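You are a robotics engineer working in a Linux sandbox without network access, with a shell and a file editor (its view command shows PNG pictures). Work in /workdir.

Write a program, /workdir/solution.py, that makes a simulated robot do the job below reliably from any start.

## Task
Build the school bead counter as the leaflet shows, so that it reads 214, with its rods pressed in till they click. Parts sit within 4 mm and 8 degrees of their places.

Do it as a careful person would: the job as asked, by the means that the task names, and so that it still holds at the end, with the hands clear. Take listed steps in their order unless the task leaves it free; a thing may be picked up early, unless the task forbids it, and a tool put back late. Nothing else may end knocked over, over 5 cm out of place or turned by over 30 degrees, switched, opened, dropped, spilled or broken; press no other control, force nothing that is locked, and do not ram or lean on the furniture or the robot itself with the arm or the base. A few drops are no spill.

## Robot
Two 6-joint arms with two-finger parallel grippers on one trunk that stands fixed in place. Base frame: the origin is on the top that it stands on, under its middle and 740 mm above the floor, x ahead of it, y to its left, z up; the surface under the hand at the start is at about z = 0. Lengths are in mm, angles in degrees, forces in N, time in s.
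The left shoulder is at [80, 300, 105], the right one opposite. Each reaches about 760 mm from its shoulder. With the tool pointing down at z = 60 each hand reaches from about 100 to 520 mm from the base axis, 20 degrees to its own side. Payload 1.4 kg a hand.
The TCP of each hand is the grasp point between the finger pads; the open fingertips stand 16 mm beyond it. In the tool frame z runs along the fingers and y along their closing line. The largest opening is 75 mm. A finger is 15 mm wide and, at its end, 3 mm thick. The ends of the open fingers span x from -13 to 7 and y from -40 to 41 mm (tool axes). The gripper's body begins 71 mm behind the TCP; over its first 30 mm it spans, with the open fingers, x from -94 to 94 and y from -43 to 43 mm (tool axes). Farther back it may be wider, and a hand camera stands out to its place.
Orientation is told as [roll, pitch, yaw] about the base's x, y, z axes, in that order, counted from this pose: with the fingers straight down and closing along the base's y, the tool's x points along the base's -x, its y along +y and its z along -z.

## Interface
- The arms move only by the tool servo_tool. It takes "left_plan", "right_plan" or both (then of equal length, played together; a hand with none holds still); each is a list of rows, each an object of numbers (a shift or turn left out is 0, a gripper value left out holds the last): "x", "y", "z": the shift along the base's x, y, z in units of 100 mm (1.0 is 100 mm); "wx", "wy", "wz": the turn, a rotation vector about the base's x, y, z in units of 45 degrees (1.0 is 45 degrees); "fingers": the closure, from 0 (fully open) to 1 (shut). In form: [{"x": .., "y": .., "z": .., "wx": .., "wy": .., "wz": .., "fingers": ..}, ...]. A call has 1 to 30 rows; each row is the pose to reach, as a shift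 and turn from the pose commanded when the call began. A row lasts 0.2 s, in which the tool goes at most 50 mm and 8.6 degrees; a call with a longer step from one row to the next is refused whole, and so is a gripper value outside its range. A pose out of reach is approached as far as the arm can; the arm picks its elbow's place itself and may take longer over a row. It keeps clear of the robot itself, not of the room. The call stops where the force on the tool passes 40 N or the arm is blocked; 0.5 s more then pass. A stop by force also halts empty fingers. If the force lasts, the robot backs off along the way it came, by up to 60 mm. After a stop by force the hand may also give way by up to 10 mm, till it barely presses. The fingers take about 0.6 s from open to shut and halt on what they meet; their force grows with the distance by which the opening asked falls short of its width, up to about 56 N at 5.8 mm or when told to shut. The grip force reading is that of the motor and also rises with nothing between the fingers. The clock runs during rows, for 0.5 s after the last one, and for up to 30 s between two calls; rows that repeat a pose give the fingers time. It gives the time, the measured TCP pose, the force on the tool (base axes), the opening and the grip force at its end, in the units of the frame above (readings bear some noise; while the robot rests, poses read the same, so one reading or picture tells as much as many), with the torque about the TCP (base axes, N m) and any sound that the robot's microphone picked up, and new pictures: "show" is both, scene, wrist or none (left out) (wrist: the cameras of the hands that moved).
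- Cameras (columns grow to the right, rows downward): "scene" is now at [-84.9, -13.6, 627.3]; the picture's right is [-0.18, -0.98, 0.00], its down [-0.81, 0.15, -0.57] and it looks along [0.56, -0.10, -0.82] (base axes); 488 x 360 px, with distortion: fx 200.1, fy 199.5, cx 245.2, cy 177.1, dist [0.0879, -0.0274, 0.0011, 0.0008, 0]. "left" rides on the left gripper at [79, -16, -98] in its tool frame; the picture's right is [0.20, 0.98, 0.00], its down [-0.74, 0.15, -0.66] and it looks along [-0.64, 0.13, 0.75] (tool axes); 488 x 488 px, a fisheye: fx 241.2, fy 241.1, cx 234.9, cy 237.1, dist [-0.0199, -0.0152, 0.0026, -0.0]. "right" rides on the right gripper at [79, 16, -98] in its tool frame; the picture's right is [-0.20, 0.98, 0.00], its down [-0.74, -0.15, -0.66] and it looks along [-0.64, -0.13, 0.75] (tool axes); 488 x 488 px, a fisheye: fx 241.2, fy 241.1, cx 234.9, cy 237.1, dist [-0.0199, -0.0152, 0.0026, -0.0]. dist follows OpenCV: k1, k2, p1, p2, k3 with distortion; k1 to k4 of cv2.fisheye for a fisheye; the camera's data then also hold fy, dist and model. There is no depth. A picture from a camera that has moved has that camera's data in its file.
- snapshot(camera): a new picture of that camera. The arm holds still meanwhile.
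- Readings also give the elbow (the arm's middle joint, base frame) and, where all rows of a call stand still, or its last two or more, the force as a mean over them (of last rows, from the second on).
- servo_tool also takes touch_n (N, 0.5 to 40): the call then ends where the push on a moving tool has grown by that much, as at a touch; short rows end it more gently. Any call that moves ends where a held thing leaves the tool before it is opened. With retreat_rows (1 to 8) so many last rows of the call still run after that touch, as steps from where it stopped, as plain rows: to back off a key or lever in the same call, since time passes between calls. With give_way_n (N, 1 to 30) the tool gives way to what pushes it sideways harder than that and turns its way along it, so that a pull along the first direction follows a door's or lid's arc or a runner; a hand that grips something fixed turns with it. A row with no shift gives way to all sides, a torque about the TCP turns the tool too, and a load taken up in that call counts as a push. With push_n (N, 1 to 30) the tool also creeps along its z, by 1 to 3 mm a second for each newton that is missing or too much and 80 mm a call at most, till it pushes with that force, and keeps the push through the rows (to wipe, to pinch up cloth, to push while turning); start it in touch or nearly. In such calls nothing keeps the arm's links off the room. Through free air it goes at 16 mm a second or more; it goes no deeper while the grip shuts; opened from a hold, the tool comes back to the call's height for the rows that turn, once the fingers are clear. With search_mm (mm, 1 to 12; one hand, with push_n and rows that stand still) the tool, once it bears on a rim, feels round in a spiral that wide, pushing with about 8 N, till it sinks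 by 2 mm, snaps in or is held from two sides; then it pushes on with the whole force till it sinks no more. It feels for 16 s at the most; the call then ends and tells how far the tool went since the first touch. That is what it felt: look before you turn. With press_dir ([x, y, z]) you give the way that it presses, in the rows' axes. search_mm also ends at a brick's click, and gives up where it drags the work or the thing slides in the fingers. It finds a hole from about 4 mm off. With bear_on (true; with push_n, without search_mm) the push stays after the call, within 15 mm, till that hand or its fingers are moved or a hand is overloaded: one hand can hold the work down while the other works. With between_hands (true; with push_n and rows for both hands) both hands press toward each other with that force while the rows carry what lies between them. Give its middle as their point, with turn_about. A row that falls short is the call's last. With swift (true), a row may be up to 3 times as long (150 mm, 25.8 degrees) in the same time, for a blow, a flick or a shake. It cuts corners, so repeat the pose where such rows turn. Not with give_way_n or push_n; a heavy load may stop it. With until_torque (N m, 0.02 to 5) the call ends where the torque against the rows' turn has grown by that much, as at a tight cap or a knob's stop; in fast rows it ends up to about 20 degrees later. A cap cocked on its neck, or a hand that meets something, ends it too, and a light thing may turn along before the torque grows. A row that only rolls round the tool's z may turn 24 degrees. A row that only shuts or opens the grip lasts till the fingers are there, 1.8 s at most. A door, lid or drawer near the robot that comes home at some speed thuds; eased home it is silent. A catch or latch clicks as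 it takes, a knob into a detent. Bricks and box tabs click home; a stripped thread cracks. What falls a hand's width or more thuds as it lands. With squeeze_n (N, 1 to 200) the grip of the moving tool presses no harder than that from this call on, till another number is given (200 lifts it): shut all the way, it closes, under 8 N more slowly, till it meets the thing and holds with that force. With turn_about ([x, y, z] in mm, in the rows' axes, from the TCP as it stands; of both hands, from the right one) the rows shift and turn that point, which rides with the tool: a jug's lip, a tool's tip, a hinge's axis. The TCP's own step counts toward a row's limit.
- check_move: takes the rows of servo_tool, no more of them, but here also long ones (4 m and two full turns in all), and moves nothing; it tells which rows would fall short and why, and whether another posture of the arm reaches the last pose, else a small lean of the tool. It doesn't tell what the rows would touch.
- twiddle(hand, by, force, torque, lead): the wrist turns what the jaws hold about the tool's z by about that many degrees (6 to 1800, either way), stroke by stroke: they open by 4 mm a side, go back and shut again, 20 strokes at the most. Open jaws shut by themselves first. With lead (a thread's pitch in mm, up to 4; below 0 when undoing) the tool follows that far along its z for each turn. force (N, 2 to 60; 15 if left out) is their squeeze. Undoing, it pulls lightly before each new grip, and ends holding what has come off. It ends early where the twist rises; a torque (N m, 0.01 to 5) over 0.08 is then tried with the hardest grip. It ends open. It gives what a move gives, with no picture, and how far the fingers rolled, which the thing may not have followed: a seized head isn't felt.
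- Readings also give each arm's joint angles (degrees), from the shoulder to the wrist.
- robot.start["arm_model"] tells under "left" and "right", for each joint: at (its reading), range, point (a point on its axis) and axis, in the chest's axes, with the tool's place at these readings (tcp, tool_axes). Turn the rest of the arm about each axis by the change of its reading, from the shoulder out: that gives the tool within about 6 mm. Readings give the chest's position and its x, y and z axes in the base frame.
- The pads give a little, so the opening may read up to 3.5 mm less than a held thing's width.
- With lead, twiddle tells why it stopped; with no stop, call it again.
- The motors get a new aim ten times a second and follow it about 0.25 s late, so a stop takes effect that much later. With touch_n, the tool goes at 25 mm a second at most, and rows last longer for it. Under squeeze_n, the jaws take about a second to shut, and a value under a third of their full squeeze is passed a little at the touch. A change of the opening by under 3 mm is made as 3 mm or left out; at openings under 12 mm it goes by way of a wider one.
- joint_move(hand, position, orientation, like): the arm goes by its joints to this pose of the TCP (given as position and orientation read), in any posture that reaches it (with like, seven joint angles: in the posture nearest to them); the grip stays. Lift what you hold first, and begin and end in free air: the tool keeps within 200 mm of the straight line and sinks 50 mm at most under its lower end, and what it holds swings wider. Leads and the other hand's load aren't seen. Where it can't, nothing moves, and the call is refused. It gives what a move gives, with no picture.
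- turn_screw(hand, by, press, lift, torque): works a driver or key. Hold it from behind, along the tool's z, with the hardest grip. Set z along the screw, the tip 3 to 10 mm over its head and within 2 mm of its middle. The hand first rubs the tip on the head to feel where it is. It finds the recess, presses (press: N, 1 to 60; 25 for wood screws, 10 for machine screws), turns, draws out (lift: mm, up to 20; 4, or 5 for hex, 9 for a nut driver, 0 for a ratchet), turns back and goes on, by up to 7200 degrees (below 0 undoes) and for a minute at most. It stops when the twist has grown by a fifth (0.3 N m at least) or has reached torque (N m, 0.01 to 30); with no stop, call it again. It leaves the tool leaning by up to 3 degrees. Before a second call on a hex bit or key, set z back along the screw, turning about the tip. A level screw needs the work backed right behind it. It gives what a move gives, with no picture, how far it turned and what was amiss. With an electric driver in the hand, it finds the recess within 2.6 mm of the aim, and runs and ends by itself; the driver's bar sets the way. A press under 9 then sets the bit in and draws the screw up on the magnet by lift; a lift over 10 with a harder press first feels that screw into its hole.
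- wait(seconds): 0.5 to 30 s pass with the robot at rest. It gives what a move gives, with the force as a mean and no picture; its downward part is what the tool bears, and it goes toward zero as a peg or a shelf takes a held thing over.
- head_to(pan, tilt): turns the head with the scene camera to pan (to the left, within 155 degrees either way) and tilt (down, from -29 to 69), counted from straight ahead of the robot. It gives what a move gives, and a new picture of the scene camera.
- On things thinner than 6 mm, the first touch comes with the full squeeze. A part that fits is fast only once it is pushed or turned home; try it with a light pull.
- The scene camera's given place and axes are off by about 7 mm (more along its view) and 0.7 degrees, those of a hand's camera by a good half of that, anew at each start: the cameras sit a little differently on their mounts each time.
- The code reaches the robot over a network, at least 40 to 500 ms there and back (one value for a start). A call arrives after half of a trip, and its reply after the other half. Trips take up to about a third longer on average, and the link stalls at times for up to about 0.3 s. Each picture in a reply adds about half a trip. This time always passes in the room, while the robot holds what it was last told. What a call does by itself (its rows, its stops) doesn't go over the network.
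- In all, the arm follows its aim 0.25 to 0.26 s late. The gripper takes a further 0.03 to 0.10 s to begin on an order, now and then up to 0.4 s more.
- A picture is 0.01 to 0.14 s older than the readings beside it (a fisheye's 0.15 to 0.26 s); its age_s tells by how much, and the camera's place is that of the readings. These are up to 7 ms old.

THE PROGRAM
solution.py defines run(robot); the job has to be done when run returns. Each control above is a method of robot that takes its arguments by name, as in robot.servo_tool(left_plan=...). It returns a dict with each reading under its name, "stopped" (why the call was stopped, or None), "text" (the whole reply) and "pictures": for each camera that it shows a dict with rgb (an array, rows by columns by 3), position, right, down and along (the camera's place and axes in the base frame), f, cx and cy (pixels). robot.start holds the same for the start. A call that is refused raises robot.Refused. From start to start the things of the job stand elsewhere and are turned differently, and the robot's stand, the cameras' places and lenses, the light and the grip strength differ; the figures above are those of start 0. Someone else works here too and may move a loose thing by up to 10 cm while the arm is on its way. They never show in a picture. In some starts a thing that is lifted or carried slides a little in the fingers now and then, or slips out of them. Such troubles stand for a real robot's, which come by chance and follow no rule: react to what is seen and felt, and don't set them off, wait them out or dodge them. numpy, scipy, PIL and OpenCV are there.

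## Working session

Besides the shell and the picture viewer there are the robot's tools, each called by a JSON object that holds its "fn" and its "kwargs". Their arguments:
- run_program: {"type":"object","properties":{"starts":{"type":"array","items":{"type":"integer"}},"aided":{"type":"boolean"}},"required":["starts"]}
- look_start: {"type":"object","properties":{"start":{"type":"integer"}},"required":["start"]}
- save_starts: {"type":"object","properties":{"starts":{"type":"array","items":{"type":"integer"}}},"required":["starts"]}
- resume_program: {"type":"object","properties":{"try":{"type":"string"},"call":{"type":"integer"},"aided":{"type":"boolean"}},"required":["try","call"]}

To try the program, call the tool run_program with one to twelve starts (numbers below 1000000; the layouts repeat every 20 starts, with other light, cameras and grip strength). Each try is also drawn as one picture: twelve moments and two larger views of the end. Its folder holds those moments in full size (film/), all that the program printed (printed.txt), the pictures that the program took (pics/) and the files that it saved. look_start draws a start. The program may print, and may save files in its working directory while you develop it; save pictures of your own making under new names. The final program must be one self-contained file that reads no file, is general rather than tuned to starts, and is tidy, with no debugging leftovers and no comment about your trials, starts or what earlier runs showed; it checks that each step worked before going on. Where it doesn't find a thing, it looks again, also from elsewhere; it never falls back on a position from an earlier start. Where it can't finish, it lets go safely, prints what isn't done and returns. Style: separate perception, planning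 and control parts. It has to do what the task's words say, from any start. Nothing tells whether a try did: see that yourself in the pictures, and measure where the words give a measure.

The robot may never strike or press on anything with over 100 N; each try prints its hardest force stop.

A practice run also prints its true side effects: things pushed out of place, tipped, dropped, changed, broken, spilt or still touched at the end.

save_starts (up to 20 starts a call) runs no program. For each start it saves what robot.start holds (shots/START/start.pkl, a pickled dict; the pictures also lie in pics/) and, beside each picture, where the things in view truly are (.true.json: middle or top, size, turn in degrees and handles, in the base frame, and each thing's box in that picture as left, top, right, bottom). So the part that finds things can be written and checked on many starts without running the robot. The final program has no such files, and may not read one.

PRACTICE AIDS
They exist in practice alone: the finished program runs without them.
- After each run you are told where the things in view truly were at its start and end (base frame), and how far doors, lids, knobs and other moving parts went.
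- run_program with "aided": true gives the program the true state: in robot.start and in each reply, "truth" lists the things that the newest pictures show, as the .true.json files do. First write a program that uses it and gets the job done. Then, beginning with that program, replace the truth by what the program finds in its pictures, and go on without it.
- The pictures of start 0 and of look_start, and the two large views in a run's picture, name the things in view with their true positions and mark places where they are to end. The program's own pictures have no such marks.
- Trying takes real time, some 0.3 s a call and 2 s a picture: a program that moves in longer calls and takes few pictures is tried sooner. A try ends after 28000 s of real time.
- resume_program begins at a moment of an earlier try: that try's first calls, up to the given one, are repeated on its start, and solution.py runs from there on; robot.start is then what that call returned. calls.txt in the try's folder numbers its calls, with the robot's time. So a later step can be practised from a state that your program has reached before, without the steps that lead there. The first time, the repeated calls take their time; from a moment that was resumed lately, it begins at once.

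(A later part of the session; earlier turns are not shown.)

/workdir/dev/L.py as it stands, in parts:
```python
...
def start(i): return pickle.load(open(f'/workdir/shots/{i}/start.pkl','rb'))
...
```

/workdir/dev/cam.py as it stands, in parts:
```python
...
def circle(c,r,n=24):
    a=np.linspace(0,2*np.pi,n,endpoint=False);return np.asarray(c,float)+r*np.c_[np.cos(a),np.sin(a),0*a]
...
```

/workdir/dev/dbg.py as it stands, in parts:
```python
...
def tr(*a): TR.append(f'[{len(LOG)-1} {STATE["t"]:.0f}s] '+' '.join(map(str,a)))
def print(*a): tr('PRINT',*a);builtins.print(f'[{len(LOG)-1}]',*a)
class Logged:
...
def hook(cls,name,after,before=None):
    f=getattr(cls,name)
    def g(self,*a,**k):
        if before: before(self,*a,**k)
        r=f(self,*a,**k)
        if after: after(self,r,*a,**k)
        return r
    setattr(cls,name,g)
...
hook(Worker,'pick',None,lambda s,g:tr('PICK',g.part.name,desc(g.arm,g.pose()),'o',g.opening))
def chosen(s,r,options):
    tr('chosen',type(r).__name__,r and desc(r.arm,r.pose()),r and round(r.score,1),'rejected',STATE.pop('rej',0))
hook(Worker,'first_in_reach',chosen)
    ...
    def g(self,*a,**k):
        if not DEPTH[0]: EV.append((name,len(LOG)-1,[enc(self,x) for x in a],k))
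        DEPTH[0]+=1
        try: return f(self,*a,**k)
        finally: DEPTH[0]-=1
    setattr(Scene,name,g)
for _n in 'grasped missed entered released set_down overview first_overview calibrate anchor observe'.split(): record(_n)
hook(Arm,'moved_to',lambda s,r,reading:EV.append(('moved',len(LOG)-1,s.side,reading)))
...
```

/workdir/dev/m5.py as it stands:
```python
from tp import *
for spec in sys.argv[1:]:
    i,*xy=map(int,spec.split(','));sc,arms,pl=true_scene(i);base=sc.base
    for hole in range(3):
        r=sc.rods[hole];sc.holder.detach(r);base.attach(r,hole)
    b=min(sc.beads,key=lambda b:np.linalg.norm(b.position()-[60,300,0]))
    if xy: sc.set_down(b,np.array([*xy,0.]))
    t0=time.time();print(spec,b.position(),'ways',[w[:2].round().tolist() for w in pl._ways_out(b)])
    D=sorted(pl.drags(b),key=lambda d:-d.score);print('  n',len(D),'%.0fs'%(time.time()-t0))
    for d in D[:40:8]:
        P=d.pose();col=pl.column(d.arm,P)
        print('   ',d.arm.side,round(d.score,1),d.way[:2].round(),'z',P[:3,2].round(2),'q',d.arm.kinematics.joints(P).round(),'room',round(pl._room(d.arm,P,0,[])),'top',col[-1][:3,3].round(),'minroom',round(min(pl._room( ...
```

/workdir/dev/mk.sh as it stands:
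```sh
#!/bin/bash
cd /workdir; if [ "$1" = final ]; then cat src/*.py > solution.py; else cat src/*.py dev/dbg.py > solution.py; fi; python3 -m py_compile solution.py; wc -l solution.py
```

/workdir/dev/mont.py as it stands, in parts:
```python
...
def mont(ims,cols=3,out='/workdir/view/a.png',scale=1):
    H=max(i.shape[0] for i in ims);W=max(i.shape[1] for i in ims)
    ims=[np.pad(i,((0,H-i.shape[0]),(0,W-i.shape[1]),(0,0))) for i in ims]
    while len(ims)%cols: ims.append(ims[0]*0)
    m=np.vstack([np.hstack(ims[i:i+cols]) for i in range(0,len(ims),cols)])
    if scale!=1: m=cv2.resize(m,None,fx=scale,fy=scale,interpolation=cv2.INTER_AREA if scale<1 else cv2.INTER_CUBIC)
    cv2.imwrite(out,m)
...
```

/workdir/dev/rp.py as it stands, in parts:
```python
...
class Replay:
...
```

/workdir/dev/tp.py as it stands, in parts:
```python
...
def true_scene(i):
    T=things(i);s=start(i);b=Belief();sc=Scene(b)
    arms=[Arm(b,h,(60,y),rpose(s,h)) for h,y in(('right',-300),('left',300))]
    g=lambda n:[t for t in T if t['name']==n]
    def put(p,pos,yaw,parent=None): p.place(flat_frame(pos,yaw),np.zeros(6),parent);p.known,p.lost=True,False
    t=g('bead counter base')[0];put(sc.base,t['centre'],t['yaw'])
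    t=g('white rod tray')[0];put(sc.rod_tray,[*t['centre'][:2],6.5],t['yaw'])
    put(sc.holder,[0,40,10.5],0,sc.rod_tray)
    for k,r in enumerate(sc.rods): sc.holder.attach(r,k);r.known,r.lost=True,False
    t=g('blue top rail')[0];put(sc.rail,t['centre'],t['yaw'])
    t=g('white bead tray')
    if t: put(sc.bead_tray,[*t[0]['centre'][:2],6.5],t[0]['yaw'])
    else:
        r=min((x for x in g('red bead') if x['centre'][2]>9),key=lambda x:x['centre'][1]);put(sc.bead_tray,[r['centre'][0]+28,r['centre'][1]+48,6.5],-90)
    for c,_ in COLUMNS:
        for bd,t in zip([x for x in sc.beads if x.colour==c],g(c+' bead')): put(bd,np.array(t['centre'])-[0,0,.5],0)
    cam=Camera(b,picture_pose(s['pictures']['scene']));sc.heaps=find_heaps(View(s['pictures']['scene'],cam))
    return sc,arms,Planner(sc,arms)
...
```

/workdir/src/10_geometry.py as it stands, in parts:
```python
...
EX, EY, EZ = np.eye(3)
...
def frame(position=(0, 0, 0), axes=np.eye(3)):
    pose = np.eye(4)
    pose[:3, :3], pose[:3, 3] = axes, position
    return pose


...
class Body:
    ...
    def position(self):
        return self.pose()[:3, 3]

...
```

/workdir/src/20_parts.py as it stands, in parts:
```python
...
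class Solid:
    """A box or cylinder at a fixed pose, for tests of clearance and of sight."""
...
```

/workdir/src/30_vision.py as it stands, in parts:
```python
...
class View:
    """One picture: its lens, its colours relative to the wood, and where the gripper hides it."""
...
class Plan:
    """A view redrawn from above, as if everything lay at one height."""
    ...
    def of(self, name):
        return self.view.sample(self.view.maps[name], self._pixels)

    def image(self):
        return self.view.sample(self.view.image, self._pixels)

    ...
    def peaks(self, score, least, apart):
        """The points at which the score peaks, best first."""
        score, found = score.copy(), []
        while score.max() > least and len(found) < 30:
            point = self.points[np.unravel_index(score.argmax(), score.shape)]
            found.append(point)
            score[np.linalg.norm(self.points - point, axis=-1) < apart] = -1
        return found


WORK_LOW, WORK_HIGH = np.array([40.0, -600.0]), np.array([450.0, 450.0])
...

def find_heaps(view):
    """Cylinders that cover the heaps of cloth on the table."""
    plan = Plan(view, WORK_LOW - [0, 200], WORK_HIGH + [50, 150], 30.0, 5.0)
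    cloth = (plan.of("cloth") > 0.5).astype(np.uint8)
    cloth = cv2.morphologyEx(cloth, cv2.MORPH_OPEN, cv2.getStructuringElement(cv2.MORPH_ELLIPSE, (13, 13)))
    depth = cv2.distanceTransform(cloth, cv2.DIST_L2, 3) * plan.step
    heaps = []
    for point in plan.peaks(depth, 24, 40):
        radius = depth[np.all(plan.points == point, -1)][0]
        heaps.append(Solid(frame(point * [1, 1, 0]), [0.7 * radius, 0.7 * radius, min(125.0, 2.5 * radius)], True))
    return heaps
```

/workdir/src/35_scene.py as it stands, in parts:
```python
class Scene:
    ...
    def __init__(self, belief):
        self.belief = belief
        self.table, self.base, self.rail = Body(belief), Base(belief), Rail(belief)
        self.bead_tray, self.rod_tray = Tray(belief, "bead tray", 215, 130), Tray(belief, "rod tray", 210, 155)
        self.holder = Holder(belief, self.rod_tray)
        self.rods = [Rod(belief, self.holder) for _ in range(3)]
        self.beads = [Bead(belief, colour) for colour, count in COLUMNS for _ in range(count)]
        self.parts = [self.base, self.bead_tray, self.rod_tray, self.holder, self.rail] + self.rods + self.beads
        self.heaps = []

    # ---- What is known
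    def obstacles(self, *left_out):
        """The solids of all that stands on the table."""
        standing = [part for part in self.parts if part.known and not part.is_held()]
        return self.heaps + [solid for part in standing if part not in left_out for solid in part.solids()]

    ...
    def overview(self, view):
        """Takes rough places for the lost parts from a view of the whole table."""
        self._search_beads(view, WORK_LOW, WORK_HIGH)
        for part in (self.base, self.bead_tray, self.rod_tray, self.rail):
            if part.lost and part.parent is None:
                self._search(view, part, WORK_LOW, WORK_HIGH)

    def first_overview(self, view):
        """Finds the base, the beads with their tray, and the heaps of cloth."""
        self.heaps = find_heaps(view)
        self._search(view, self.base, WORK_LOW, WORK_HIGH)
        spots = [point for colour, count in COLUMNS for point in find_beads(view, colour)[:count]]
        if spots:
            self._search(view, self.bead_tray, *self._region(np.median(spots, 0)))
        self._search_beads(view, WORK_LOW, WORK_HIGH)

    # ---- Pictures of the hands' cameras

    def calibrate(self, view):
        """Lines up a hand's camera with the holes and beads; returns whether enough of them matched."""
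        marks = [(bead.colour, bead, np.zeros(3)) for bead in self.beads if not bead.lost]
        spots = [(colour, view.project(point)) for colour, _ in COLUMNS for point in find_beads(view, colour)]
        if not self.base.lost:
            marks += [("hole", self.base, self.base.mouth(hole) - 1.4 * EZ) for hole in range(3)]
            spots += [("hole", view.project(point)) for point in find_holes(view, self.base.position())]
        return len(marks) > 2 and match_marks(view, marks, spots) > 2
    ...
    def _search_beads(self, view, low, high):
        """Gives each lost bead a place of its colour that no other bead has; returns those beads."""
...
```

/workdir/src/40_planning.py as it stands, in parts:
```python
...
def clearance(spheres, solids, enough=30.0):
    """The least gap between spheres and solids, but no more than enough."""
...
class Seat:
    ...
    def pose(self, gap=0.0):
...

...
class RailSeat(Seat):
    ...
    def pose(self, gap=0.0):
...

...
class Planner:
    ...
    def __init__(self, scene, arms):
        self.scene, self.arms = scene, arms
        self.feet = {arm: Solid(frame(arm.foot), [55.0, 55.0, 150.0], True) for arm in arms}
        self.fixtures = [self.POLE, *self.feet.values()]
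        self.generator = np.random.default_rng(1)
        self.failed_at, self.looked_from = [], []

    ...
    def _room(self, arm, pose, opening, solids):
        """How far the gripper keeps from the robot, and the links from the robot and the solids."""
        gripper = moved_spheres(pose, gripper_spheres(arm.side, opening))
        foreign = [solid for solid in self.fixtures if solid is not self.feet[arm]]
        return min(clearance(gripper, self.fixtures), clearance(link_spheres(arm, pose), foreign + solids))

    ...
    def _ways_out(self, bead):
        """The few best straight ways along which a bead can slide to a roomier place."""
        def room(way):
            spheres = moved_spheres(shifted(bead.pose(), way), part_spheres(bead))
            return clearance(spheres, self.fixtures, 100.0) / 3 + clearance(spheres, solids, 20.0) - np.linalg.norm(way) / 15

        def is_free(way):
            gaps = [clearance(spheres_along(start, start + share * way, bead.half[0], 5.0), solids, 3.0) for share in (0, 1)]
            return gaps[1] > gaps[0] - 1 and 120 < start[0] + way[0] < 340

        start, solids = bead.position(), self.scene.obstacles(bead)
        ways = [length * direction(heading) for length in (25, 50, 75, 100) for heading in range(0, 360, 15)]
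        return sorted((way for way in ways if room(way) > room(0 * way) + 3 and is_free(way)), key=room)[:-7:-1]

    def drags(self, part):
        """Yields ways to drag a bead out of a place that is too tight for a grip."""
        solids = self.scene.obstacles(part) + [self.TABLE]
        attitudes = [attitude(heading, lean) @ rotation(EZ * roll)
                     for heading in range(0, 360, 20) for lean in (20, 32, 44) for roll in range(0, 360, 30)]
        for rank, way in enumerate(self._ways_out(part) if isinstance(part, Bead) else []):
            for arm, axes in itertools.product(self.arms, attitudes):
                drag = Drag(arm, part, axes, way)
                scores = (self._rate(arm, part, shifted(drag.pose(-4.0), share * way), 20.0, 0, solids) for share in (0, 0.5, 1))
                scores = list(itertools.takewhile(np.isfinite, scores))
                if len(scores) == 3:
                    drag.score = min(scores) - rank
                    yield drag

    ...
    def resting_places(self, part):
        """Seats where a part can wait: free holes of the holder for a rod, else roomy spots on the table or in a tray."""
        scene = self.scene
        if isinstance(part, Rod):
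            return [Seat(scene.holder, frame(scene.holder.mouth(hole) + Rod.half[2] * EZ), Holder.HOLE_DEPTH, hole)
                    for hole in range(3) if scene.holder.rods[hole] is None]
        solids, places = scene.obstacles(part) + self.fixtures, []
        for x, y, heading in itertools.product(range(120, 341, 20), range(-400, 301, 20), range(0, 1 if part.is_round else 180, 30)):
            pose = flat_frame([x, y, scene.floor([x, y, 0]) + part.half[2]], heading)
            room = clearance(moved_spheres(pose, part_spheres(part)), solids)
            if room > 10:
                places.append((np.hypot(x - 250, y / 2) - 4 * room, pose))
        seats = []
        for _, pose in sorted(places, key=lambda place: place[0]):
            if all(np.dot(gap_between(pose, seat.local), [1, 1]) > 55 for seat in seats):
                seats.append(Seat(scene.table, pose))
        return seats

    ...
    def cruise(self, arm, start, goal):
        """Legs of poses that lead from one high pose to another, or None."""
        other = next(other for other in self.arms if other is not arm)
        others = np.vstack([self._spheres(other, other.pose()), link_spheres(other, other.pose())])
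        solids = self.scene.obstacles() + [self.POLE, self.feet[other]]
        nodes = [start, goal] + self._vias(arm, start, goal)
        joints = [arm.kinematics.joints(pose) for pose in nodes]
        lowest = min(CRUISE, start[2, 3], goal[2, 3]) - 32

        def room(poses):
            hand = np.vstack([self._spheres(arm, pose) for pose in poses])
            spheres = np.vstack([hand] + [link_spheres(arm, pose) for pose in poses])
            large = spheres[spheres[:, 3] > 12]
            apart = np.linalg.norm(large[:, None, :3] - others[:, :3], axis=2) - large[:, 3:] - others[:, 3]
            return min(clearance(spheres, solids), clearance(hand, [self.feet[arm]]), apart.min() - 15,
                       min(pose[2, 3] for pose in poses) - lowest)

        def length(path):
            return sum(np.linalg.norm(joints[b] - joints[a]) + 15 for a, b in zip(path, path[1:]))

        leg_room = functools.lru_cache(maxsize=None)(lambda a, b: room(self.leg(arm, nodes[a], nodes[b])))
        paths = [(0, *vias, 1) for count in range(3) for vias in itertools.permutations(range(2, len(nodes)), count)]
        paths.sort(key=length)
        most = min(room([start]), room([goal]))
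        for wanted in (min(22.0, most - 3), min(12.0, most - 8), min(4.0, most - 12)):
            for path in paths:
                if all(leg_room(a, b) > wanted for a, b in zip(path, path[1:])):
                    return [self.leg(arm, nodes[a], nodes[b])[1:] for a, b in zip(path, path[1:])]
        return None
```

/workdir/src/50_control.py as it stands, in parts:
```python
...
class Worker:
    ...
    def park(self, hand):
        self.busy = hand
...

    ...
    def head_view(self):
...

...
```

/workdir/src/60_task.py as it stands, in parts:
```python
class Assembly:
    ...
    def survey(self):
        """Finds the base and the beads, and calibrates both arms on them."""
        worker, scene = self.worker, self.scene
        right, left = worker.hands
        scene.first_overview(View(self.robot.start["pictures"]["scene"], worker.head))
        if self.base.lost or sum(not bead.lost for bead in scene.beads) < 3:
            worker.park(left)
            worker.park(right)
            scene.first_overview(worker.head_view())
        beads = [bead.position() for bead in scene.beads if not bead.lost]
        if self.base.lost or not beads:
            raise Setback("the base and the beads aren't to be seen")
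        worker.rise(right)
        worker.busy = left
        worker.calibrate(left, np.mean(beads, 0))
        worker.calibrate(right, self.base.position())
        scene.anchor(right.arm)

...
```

View /workdir/view/a.png

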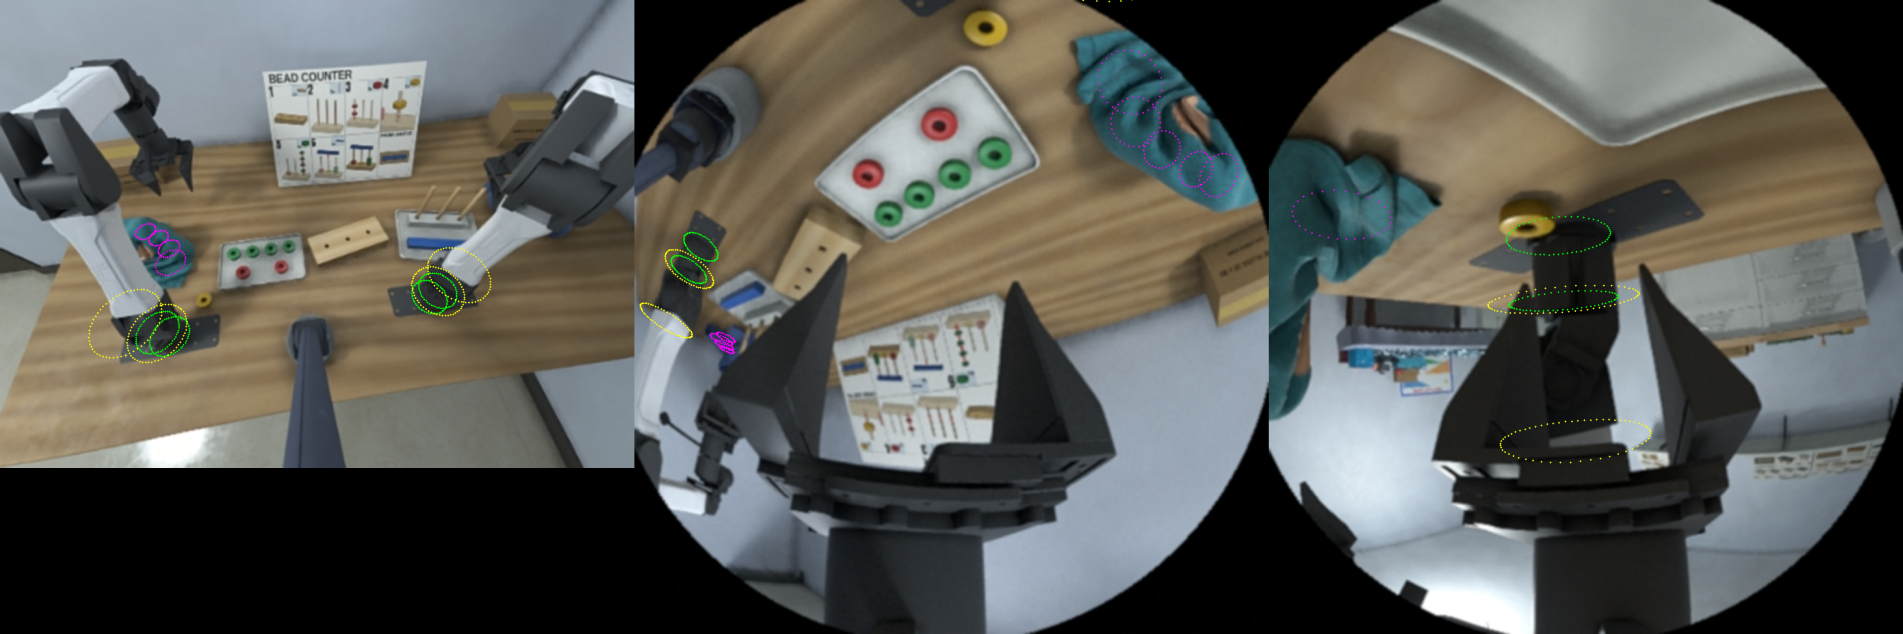

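```bash
cd /workdir; python3 - <<'E'
p='src/30_vision.py';s=open(p).read()
old=s[s.index("def find_heaps(view):"):]
new='''def find_cloth(view, z, least):
    """Discs, as (middle on the table, radius of at least least), that cover the cloth if it lies at height z."""
    plan = Plan(view, WORK_LOW - [0, 200], WORK_HIGH + [50, 150], z, 5.0)
    disc = cv2.getStructuringElement(cv2.MORPH_ELLIPSE, (2 * int(least / plan.step) + 3,) * 2)
    cloth = cv2.morphologyEx((plan.of("cloth") > 0.5).astype(np.uint8), cv2.MORPH_OPEN, disc)
    depth = cv2.distanceTransform(cloth, cv2.DIST_L2, 3) * plan.step
    return [(point * [1, 1, 0], depth[np.all(plan.points == point, -1)][0]) for point in plan.peaks(depth, least, 1.6 * least)]
'''
s=s.replace(old,new).replace("len(found) < 30","len(found) < 80");open(p,'w').write(s)

p='src/35_scene.py';s=open(p).read()
s=s.replace("        self.heaps = []\n","        self.heaps, self.hems = [], []\n")
s=s.replace('''        self._search_beads(view, WORK_LOW, WORK_HIGH)
        for part in (self.base,''','''        self.hems += [Solid(frame(point), [radius, radius, 15.0], True) for point, radius in find_cloth(view, 5.0, 17.0)]
        self._search_beads(view, WORK_LOW, WORK_HIGH)
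        for part in (self.base,''')
s=s.replace("        self.heaps = find_heaps(view)\n","""        self.heaps = [Solid(frame(point), [0.7 * radius, 0.7 * radius, min(125.0, 2.5 * radius)], True)
                      for point, radius in find_cloth(view, 30.0, 25.0)]
""")
open(p,'w').write(s)

p='src/40_planning.py';s=open(p).read()
s=s.replace('''        self.feet = {arm: Solid(frame(arm.foot), [55.0, 55.0, 150.0], True) for arm in arms}
        self.fixtures = [self.POLE, *self.feet.values()]
''','''        self.feet = {arm: [Solid(frame(arm.foot + z * EZ), [radius, radius, 50.0], True) for z, radius in ((0, 40), (100, 55))]
                     for arm in arms}
        self.fixtures = sum(self.feet.values(), [self.POLE])
''')
s=s.replace("if solid is not self.feet[arm]]","if solid not in self.feet[arm]]")
s=s.replace("self.scene.obstacles() + [self.POLE, self.feet[other]]","self.scene.obstacles() + [self.POLE] + self.feet[other]").replace("clearance(hand, [self.feet[arm]])","clearance(hand, self.feet[arm])")
s=s.replace("start, solids = bead.position(), self.scene.obstacles(bead)\n","start, solids = bead.position(), self.scene.obstacles(bead) + self.scene.hems\n")
s=s.replace("120 < start[0] + way[0] < 340","112 < start[0] + way[0] < 340")
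s=s.replace("solids, places = scene.obstacles(part) + self.fixtures, []","solids, places = scene.obstacles(part) + scene.hems + self.fixtures, []")
open(p,'w').write(s)

p='dev/tp.py';s=open(p).read()
s=s.replace("sc.heaps=find_heaps(View(s['pictures']['scene'],cam))","v=View(s['pictures']['scene'],cam);sc.heaps=[Solid(frame(p),[.7*r,.7*r,min(125,2.5*r)],True) for p,r in find_cloth(v,30.,25.)];sc.hems=[Solid(frame(p),[r,r,15.],True) for p,r in find_cloth(v,5.,17.)]")
open(p,'w').write(s)
E
cd dev; cat > z4.py <<'E'
from rp import *
ims=[]
for run in sys.argv[1:]:
  rp=Replay(run)
  for name,i,args,r in rp:
    if name=='overview':
        v=rp.view;pl=Plan(v,np.array([40,100.]),np.array([440,560.]),5.,1.);im=np.clip(pl.image()[...,::-1]*110*[.75,1,1.16],0,255).astype(np.uint8).copy()
        for h in rp.sc.hems: cv2.circle(im,(int(h.pose[1,3]-100),int(h.pose[0,3]-40)),int(h.half[0]),(255,0,255),1)
        for h in rp.sc.heaps: cv2.circle(im,(int(h.pose[1,3]-100),int(h.pose[0,3]-40)),int(h.half[0]),(0,255,255),1)
        ims.append(im[::-1,::-1]);print(run,i);break
mont(ims,3)
E
python3 z4.py 012_start{6,16,19,23,9,20}; python3 m5.py 16 3 6,113,336 9
```

```text
012_start6 12
012_start16 9
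012_start19 9
012_start23 8
012_start9 9
012_start20 10
16 [151.  287.    6.5] ways [[48.0, 13.0], [43.0, 25.0], [75.0, 0.0], [26.0, 97.0], [35.0, 35.0], [100.0, 0.0]]
  n 308 11s
    right 23.7 [48. 13.] z [-0.12  0.68 -0.72] q [ 75.  49.  66.  24.  17. -12.] room 25 top [155. 300. 205.] minroom 24
    right 21.7 [75.  0.] z [-0.12  0.68 -0.72] q [ 75.  49.  66.  24.  17. -12.] room 25 top [155. 300. 205.] minroom 24
    left 20.6 [48. 13.] z [-0.26  0.46 -0.85] q [-44.   1. 140.  70.   8. -44.] room 30 top [242. 272. 205.] minroom 26
    left 20.3 [48. 13.] z [-0.5   0.18 -0.85] q [-27.  -2. 138.  76.  -4. -84.] room 30 top [216. 277. 205.] minroom 30
    left 19.6 [48. 13.] z [-0.41  0.34 -0.85] q [-32.   4. 137.  71.   4. -37.] room 23 top [222. 276. 205.] minroom 20
3 [117.  221.    6.5] ways [[-0.0, -75.0], [-0.0, -100.0], [-0.0, -50.0], [-0.0, -25.0]]
  n 441 9s
    right 23.9 [ -0. -75.] z [-0.53  0.45 -0.72] q [71. 55. 54. 52. 40.  2.] room 30 top [124. 218. 205.] minroom 30
    left 22.1 [ -0. -75.] z [-0.5   0.18 -0.85] q [-49.   0. 135.  73. -15. -65.] room 30 top [166. 165. 205.] minroom 30
    left 21.5 [ -0. -75.] z [ 0.06  0.34 -0.94] q [-58. -13. 141.  67.  13.  50.] room 30 top [138. 186. 205.] minroom 30
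    left 21.3 [ -0. -75.] z [-0.32  0.12 -0.94] q [-55. -13. 141.  68. -11. -57.] room 24 top [138. 197. 205.] minroom 21
    left 20.9 [ -0. -25.] z [-0.26  0.22 -0.94] q [-42.  -6. 139.  67.  -1.  32.] room 27 top [142. 177. 205.] minroom 23
6,113,336 [113.  336.    6.5] ways [[71.0, 71.0], [50.0, 87.0], [26.0, 97.0], [0.0, 100.0], [53.0, 53.0], [38.0, 65.0]]
  n 80 6s
    left 20.3 [71. 71.] z [-0.41 -0.34 -0.85] q [ 45.   1. 140.  71.   2.  26.] room 12 top [190. 387. 205.] minroom 4
    left 17.8 [50. 87.] z [-0.09 -0.52 -0.85] q [ 72.  -3. 144.  71.  -4.  37.] room 8 top [204. 401. 205.] minroom 4
    left 16.8 [26. 97.] z [-0.09 -0.52 -0.85] q [ 72.  -3. 144.  71.  -4.  37.] room 8 top [204. 401. 205.] minroom 4
    left 15.8 [  0. 100.] z [-0.09 -0.52 -0.85] q [ 72.  -3. 144.  71.  -4.  37.] room 8 top [204. 401. 205.] minroom 4
    left 15.0 [71. 71.] z [-0.12 -0.68 -0.72] q [ 73.  12. 139.  73.  -5.  35.] room 14 top [131. 353.  84.] minroom 7
9 [120.  227.    6.5] ways [[-0.0, -75.0], [-0.0, -100.0], [-6.0, -24.0], [-0.0, -50.0], [-0.0, -25.0]]
  n 583 10s
    right 23.9 [ -0. -75.] z [-0.53  0.45 -0.72] q [71. 57. 50. 54. 40.  2.] room 30 top [127. 224. 205.] minroom 30
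    right 22.2 [ -0. -75.] z [-0.53  0.45 -0.72] q [ 69.  57.  54.  52.  41. -26.] room 30 top [126. 221. 205.] minroom 30
    right 21.7 [ -0. -75.] z [-0.06  0.34 -0.94] q [ 77.  48.  62.  52.   8. -68.] room 28 top [119. 224. 205.] minroom 28
    left 21.4 [ -6. -24.] z [-0.41  0.34 -0.85] q [-54.   4. 134.  73.  -7. -48.] room 30 top [179. 169. 205.] minroom 30
    left 21.1 [ -0. -75.] z [-0.06  0.34 -0.94] q [-53.  -9. 140.  67.   9.  35.] room 18 top [146. 187. 205.] minroom 18
```

View /workdir/view/a.png

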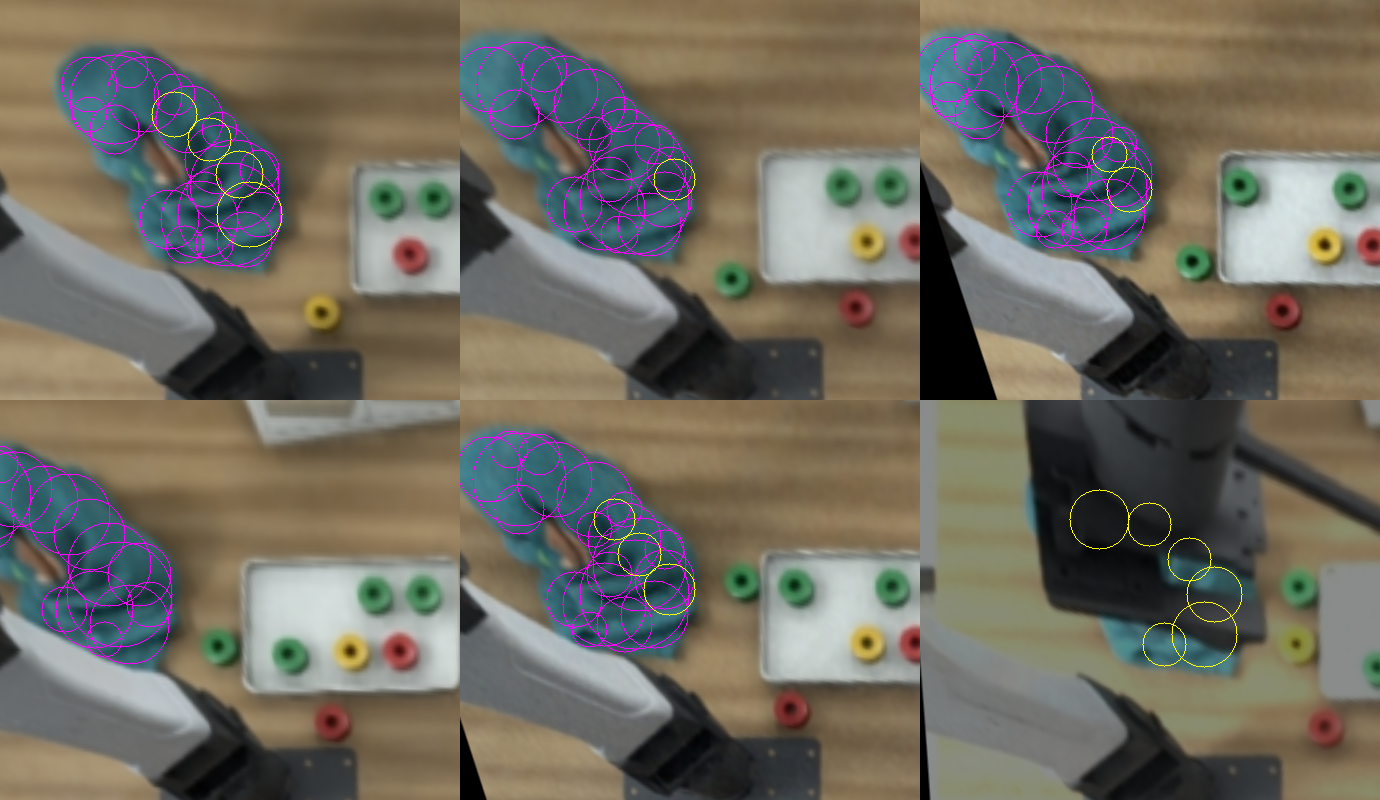

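```bash
cd /workdir; python3 - <<'E'
p='src/35_scene.py';s=open(p).read()
s=s.replace('''        self.hems += [Solid(frame(point), [radius, radius, 15.0], True) for point, radius in find_cloth(view, 5.0, 17.0)]
''','')
s=s.replace('''    # ---- Pictures of the hands' cameras
''','''    def note_hems(self, view):
        """Notes how far the cloth spreads over the table."""
        self.hems = [Solid(frame(point), [radius, radius, 25.0], True) for point, radius in find_cloth(view, 5.0, 17.0)]

    # ---- Pictures of the hands' cameras
''')
open(p,'w').write(s)
p='src/60_task.py';s=open(p).read()
s=s.replace('''        worker.calibrate(right, self.base.position())
''','''        worker.park(left)
        scene.note_hems(worker.head_view())
        worker.calibrate(right, self.base.position())
''')
open(p,'w').write(s)
p='src/40_planning.py';s=open(p).read()
s=s.replace("solids = self.scene.obstacles(part) + [self.TABLE]","solids = self.scene.obstacles(part) + self.scene.hems + [self.TABLE]")
open(p,'w').write(s)
p='dev/dbg.py';s=open(p).read()
s=s.replace("def chosen(s,r,options):","hook(Worker,'drag',None,lambda s,g:tr('DRAG',g.part.name,g.arm.side,g.pose()[:3,3],'z',g.pose()[:3,2]*100,'x',g.pose()[:3,0]*100,'way',g.way))\ndef chosen(s,r,options,lee=None):").replace("r and round(r.score,1),'rejected'","r and round(r.score,1),lee,'rejected'")
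s=s.replace("first_overview calibrate anchor","first_overview note_hems calibrate anchor")
open(p,'w').write(s)
E
dev/mk.sh; cd dev; time python3 tp.py 0 3 7 12 16 19 2>&1 | cut -c1-330
```

```text
2398 solution.py
== 0 10s rrrrlrrrrrr 4: n37 l L30 d39 m19 o50 c16 > l L30 d-8 m18 v2 dp70 | 10: n38 r L20 d-39 m31 o50 c12 > r L20 d-48 m8 tilt0 x20
== 3 12s rrrrrrrrllr 4: n7 r L35 d52 m39 o50 c3 > r L35 d11 m37 dp45 | 10: n36 r L20 d51 m26 o50 c11 > r L20 d-54 m8 tilt0 x20
== 7 11s rrrrrrrrrrr 10: n24 r L20 d99 m14 o34 c1 > r L20 d-67 m4 tilt0 x45
== 12 10s rrrrrlrrrlr 2: n126 r L13 d7 m25 o34 c30 > r L13 d-4 m8 v2 g30 | 8: n50 r L20 d-75 m28 o50 c9 v2 > r L20 d-3 m17 dp60 | 10: n24 r L12 d99 m22 o50 c8 > r L12 d-19 m8 tilt0 x-46
== 16 13s rrrlrrrrrlr 5: n135 r L20 d-45 m36 o50 c13 v2 > r L20 d-6 m18 dp70 | 9: n2 l L-40 d79 m24 o50 c17 top121 > l L-40 d118 m13 dp70 | 10: n50 r L12 d-61 m28 o50 c12 > r L12 d-77 m6 tilt6 x22
== 19 13s rrrllrrrrrr 5: n162 r L20 d-45 m36 o50 c13 > r L20 d2 m17 v2 dp70 | 8: n34 r L35 d4 m41 o44 c5 > r L35 d-34 m15 v2 dp70 | 9: n2 r L40 d26 m32 o50 c7 v2 > r L40 d-34 m17 v2 dp70 | 10: n25 r L12 d-65 m28 o50 c12 > r L12 d-12 m9 tilt0 x21
real	1m9.771s
user	1m9.749s
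sys	0m0.146s
```

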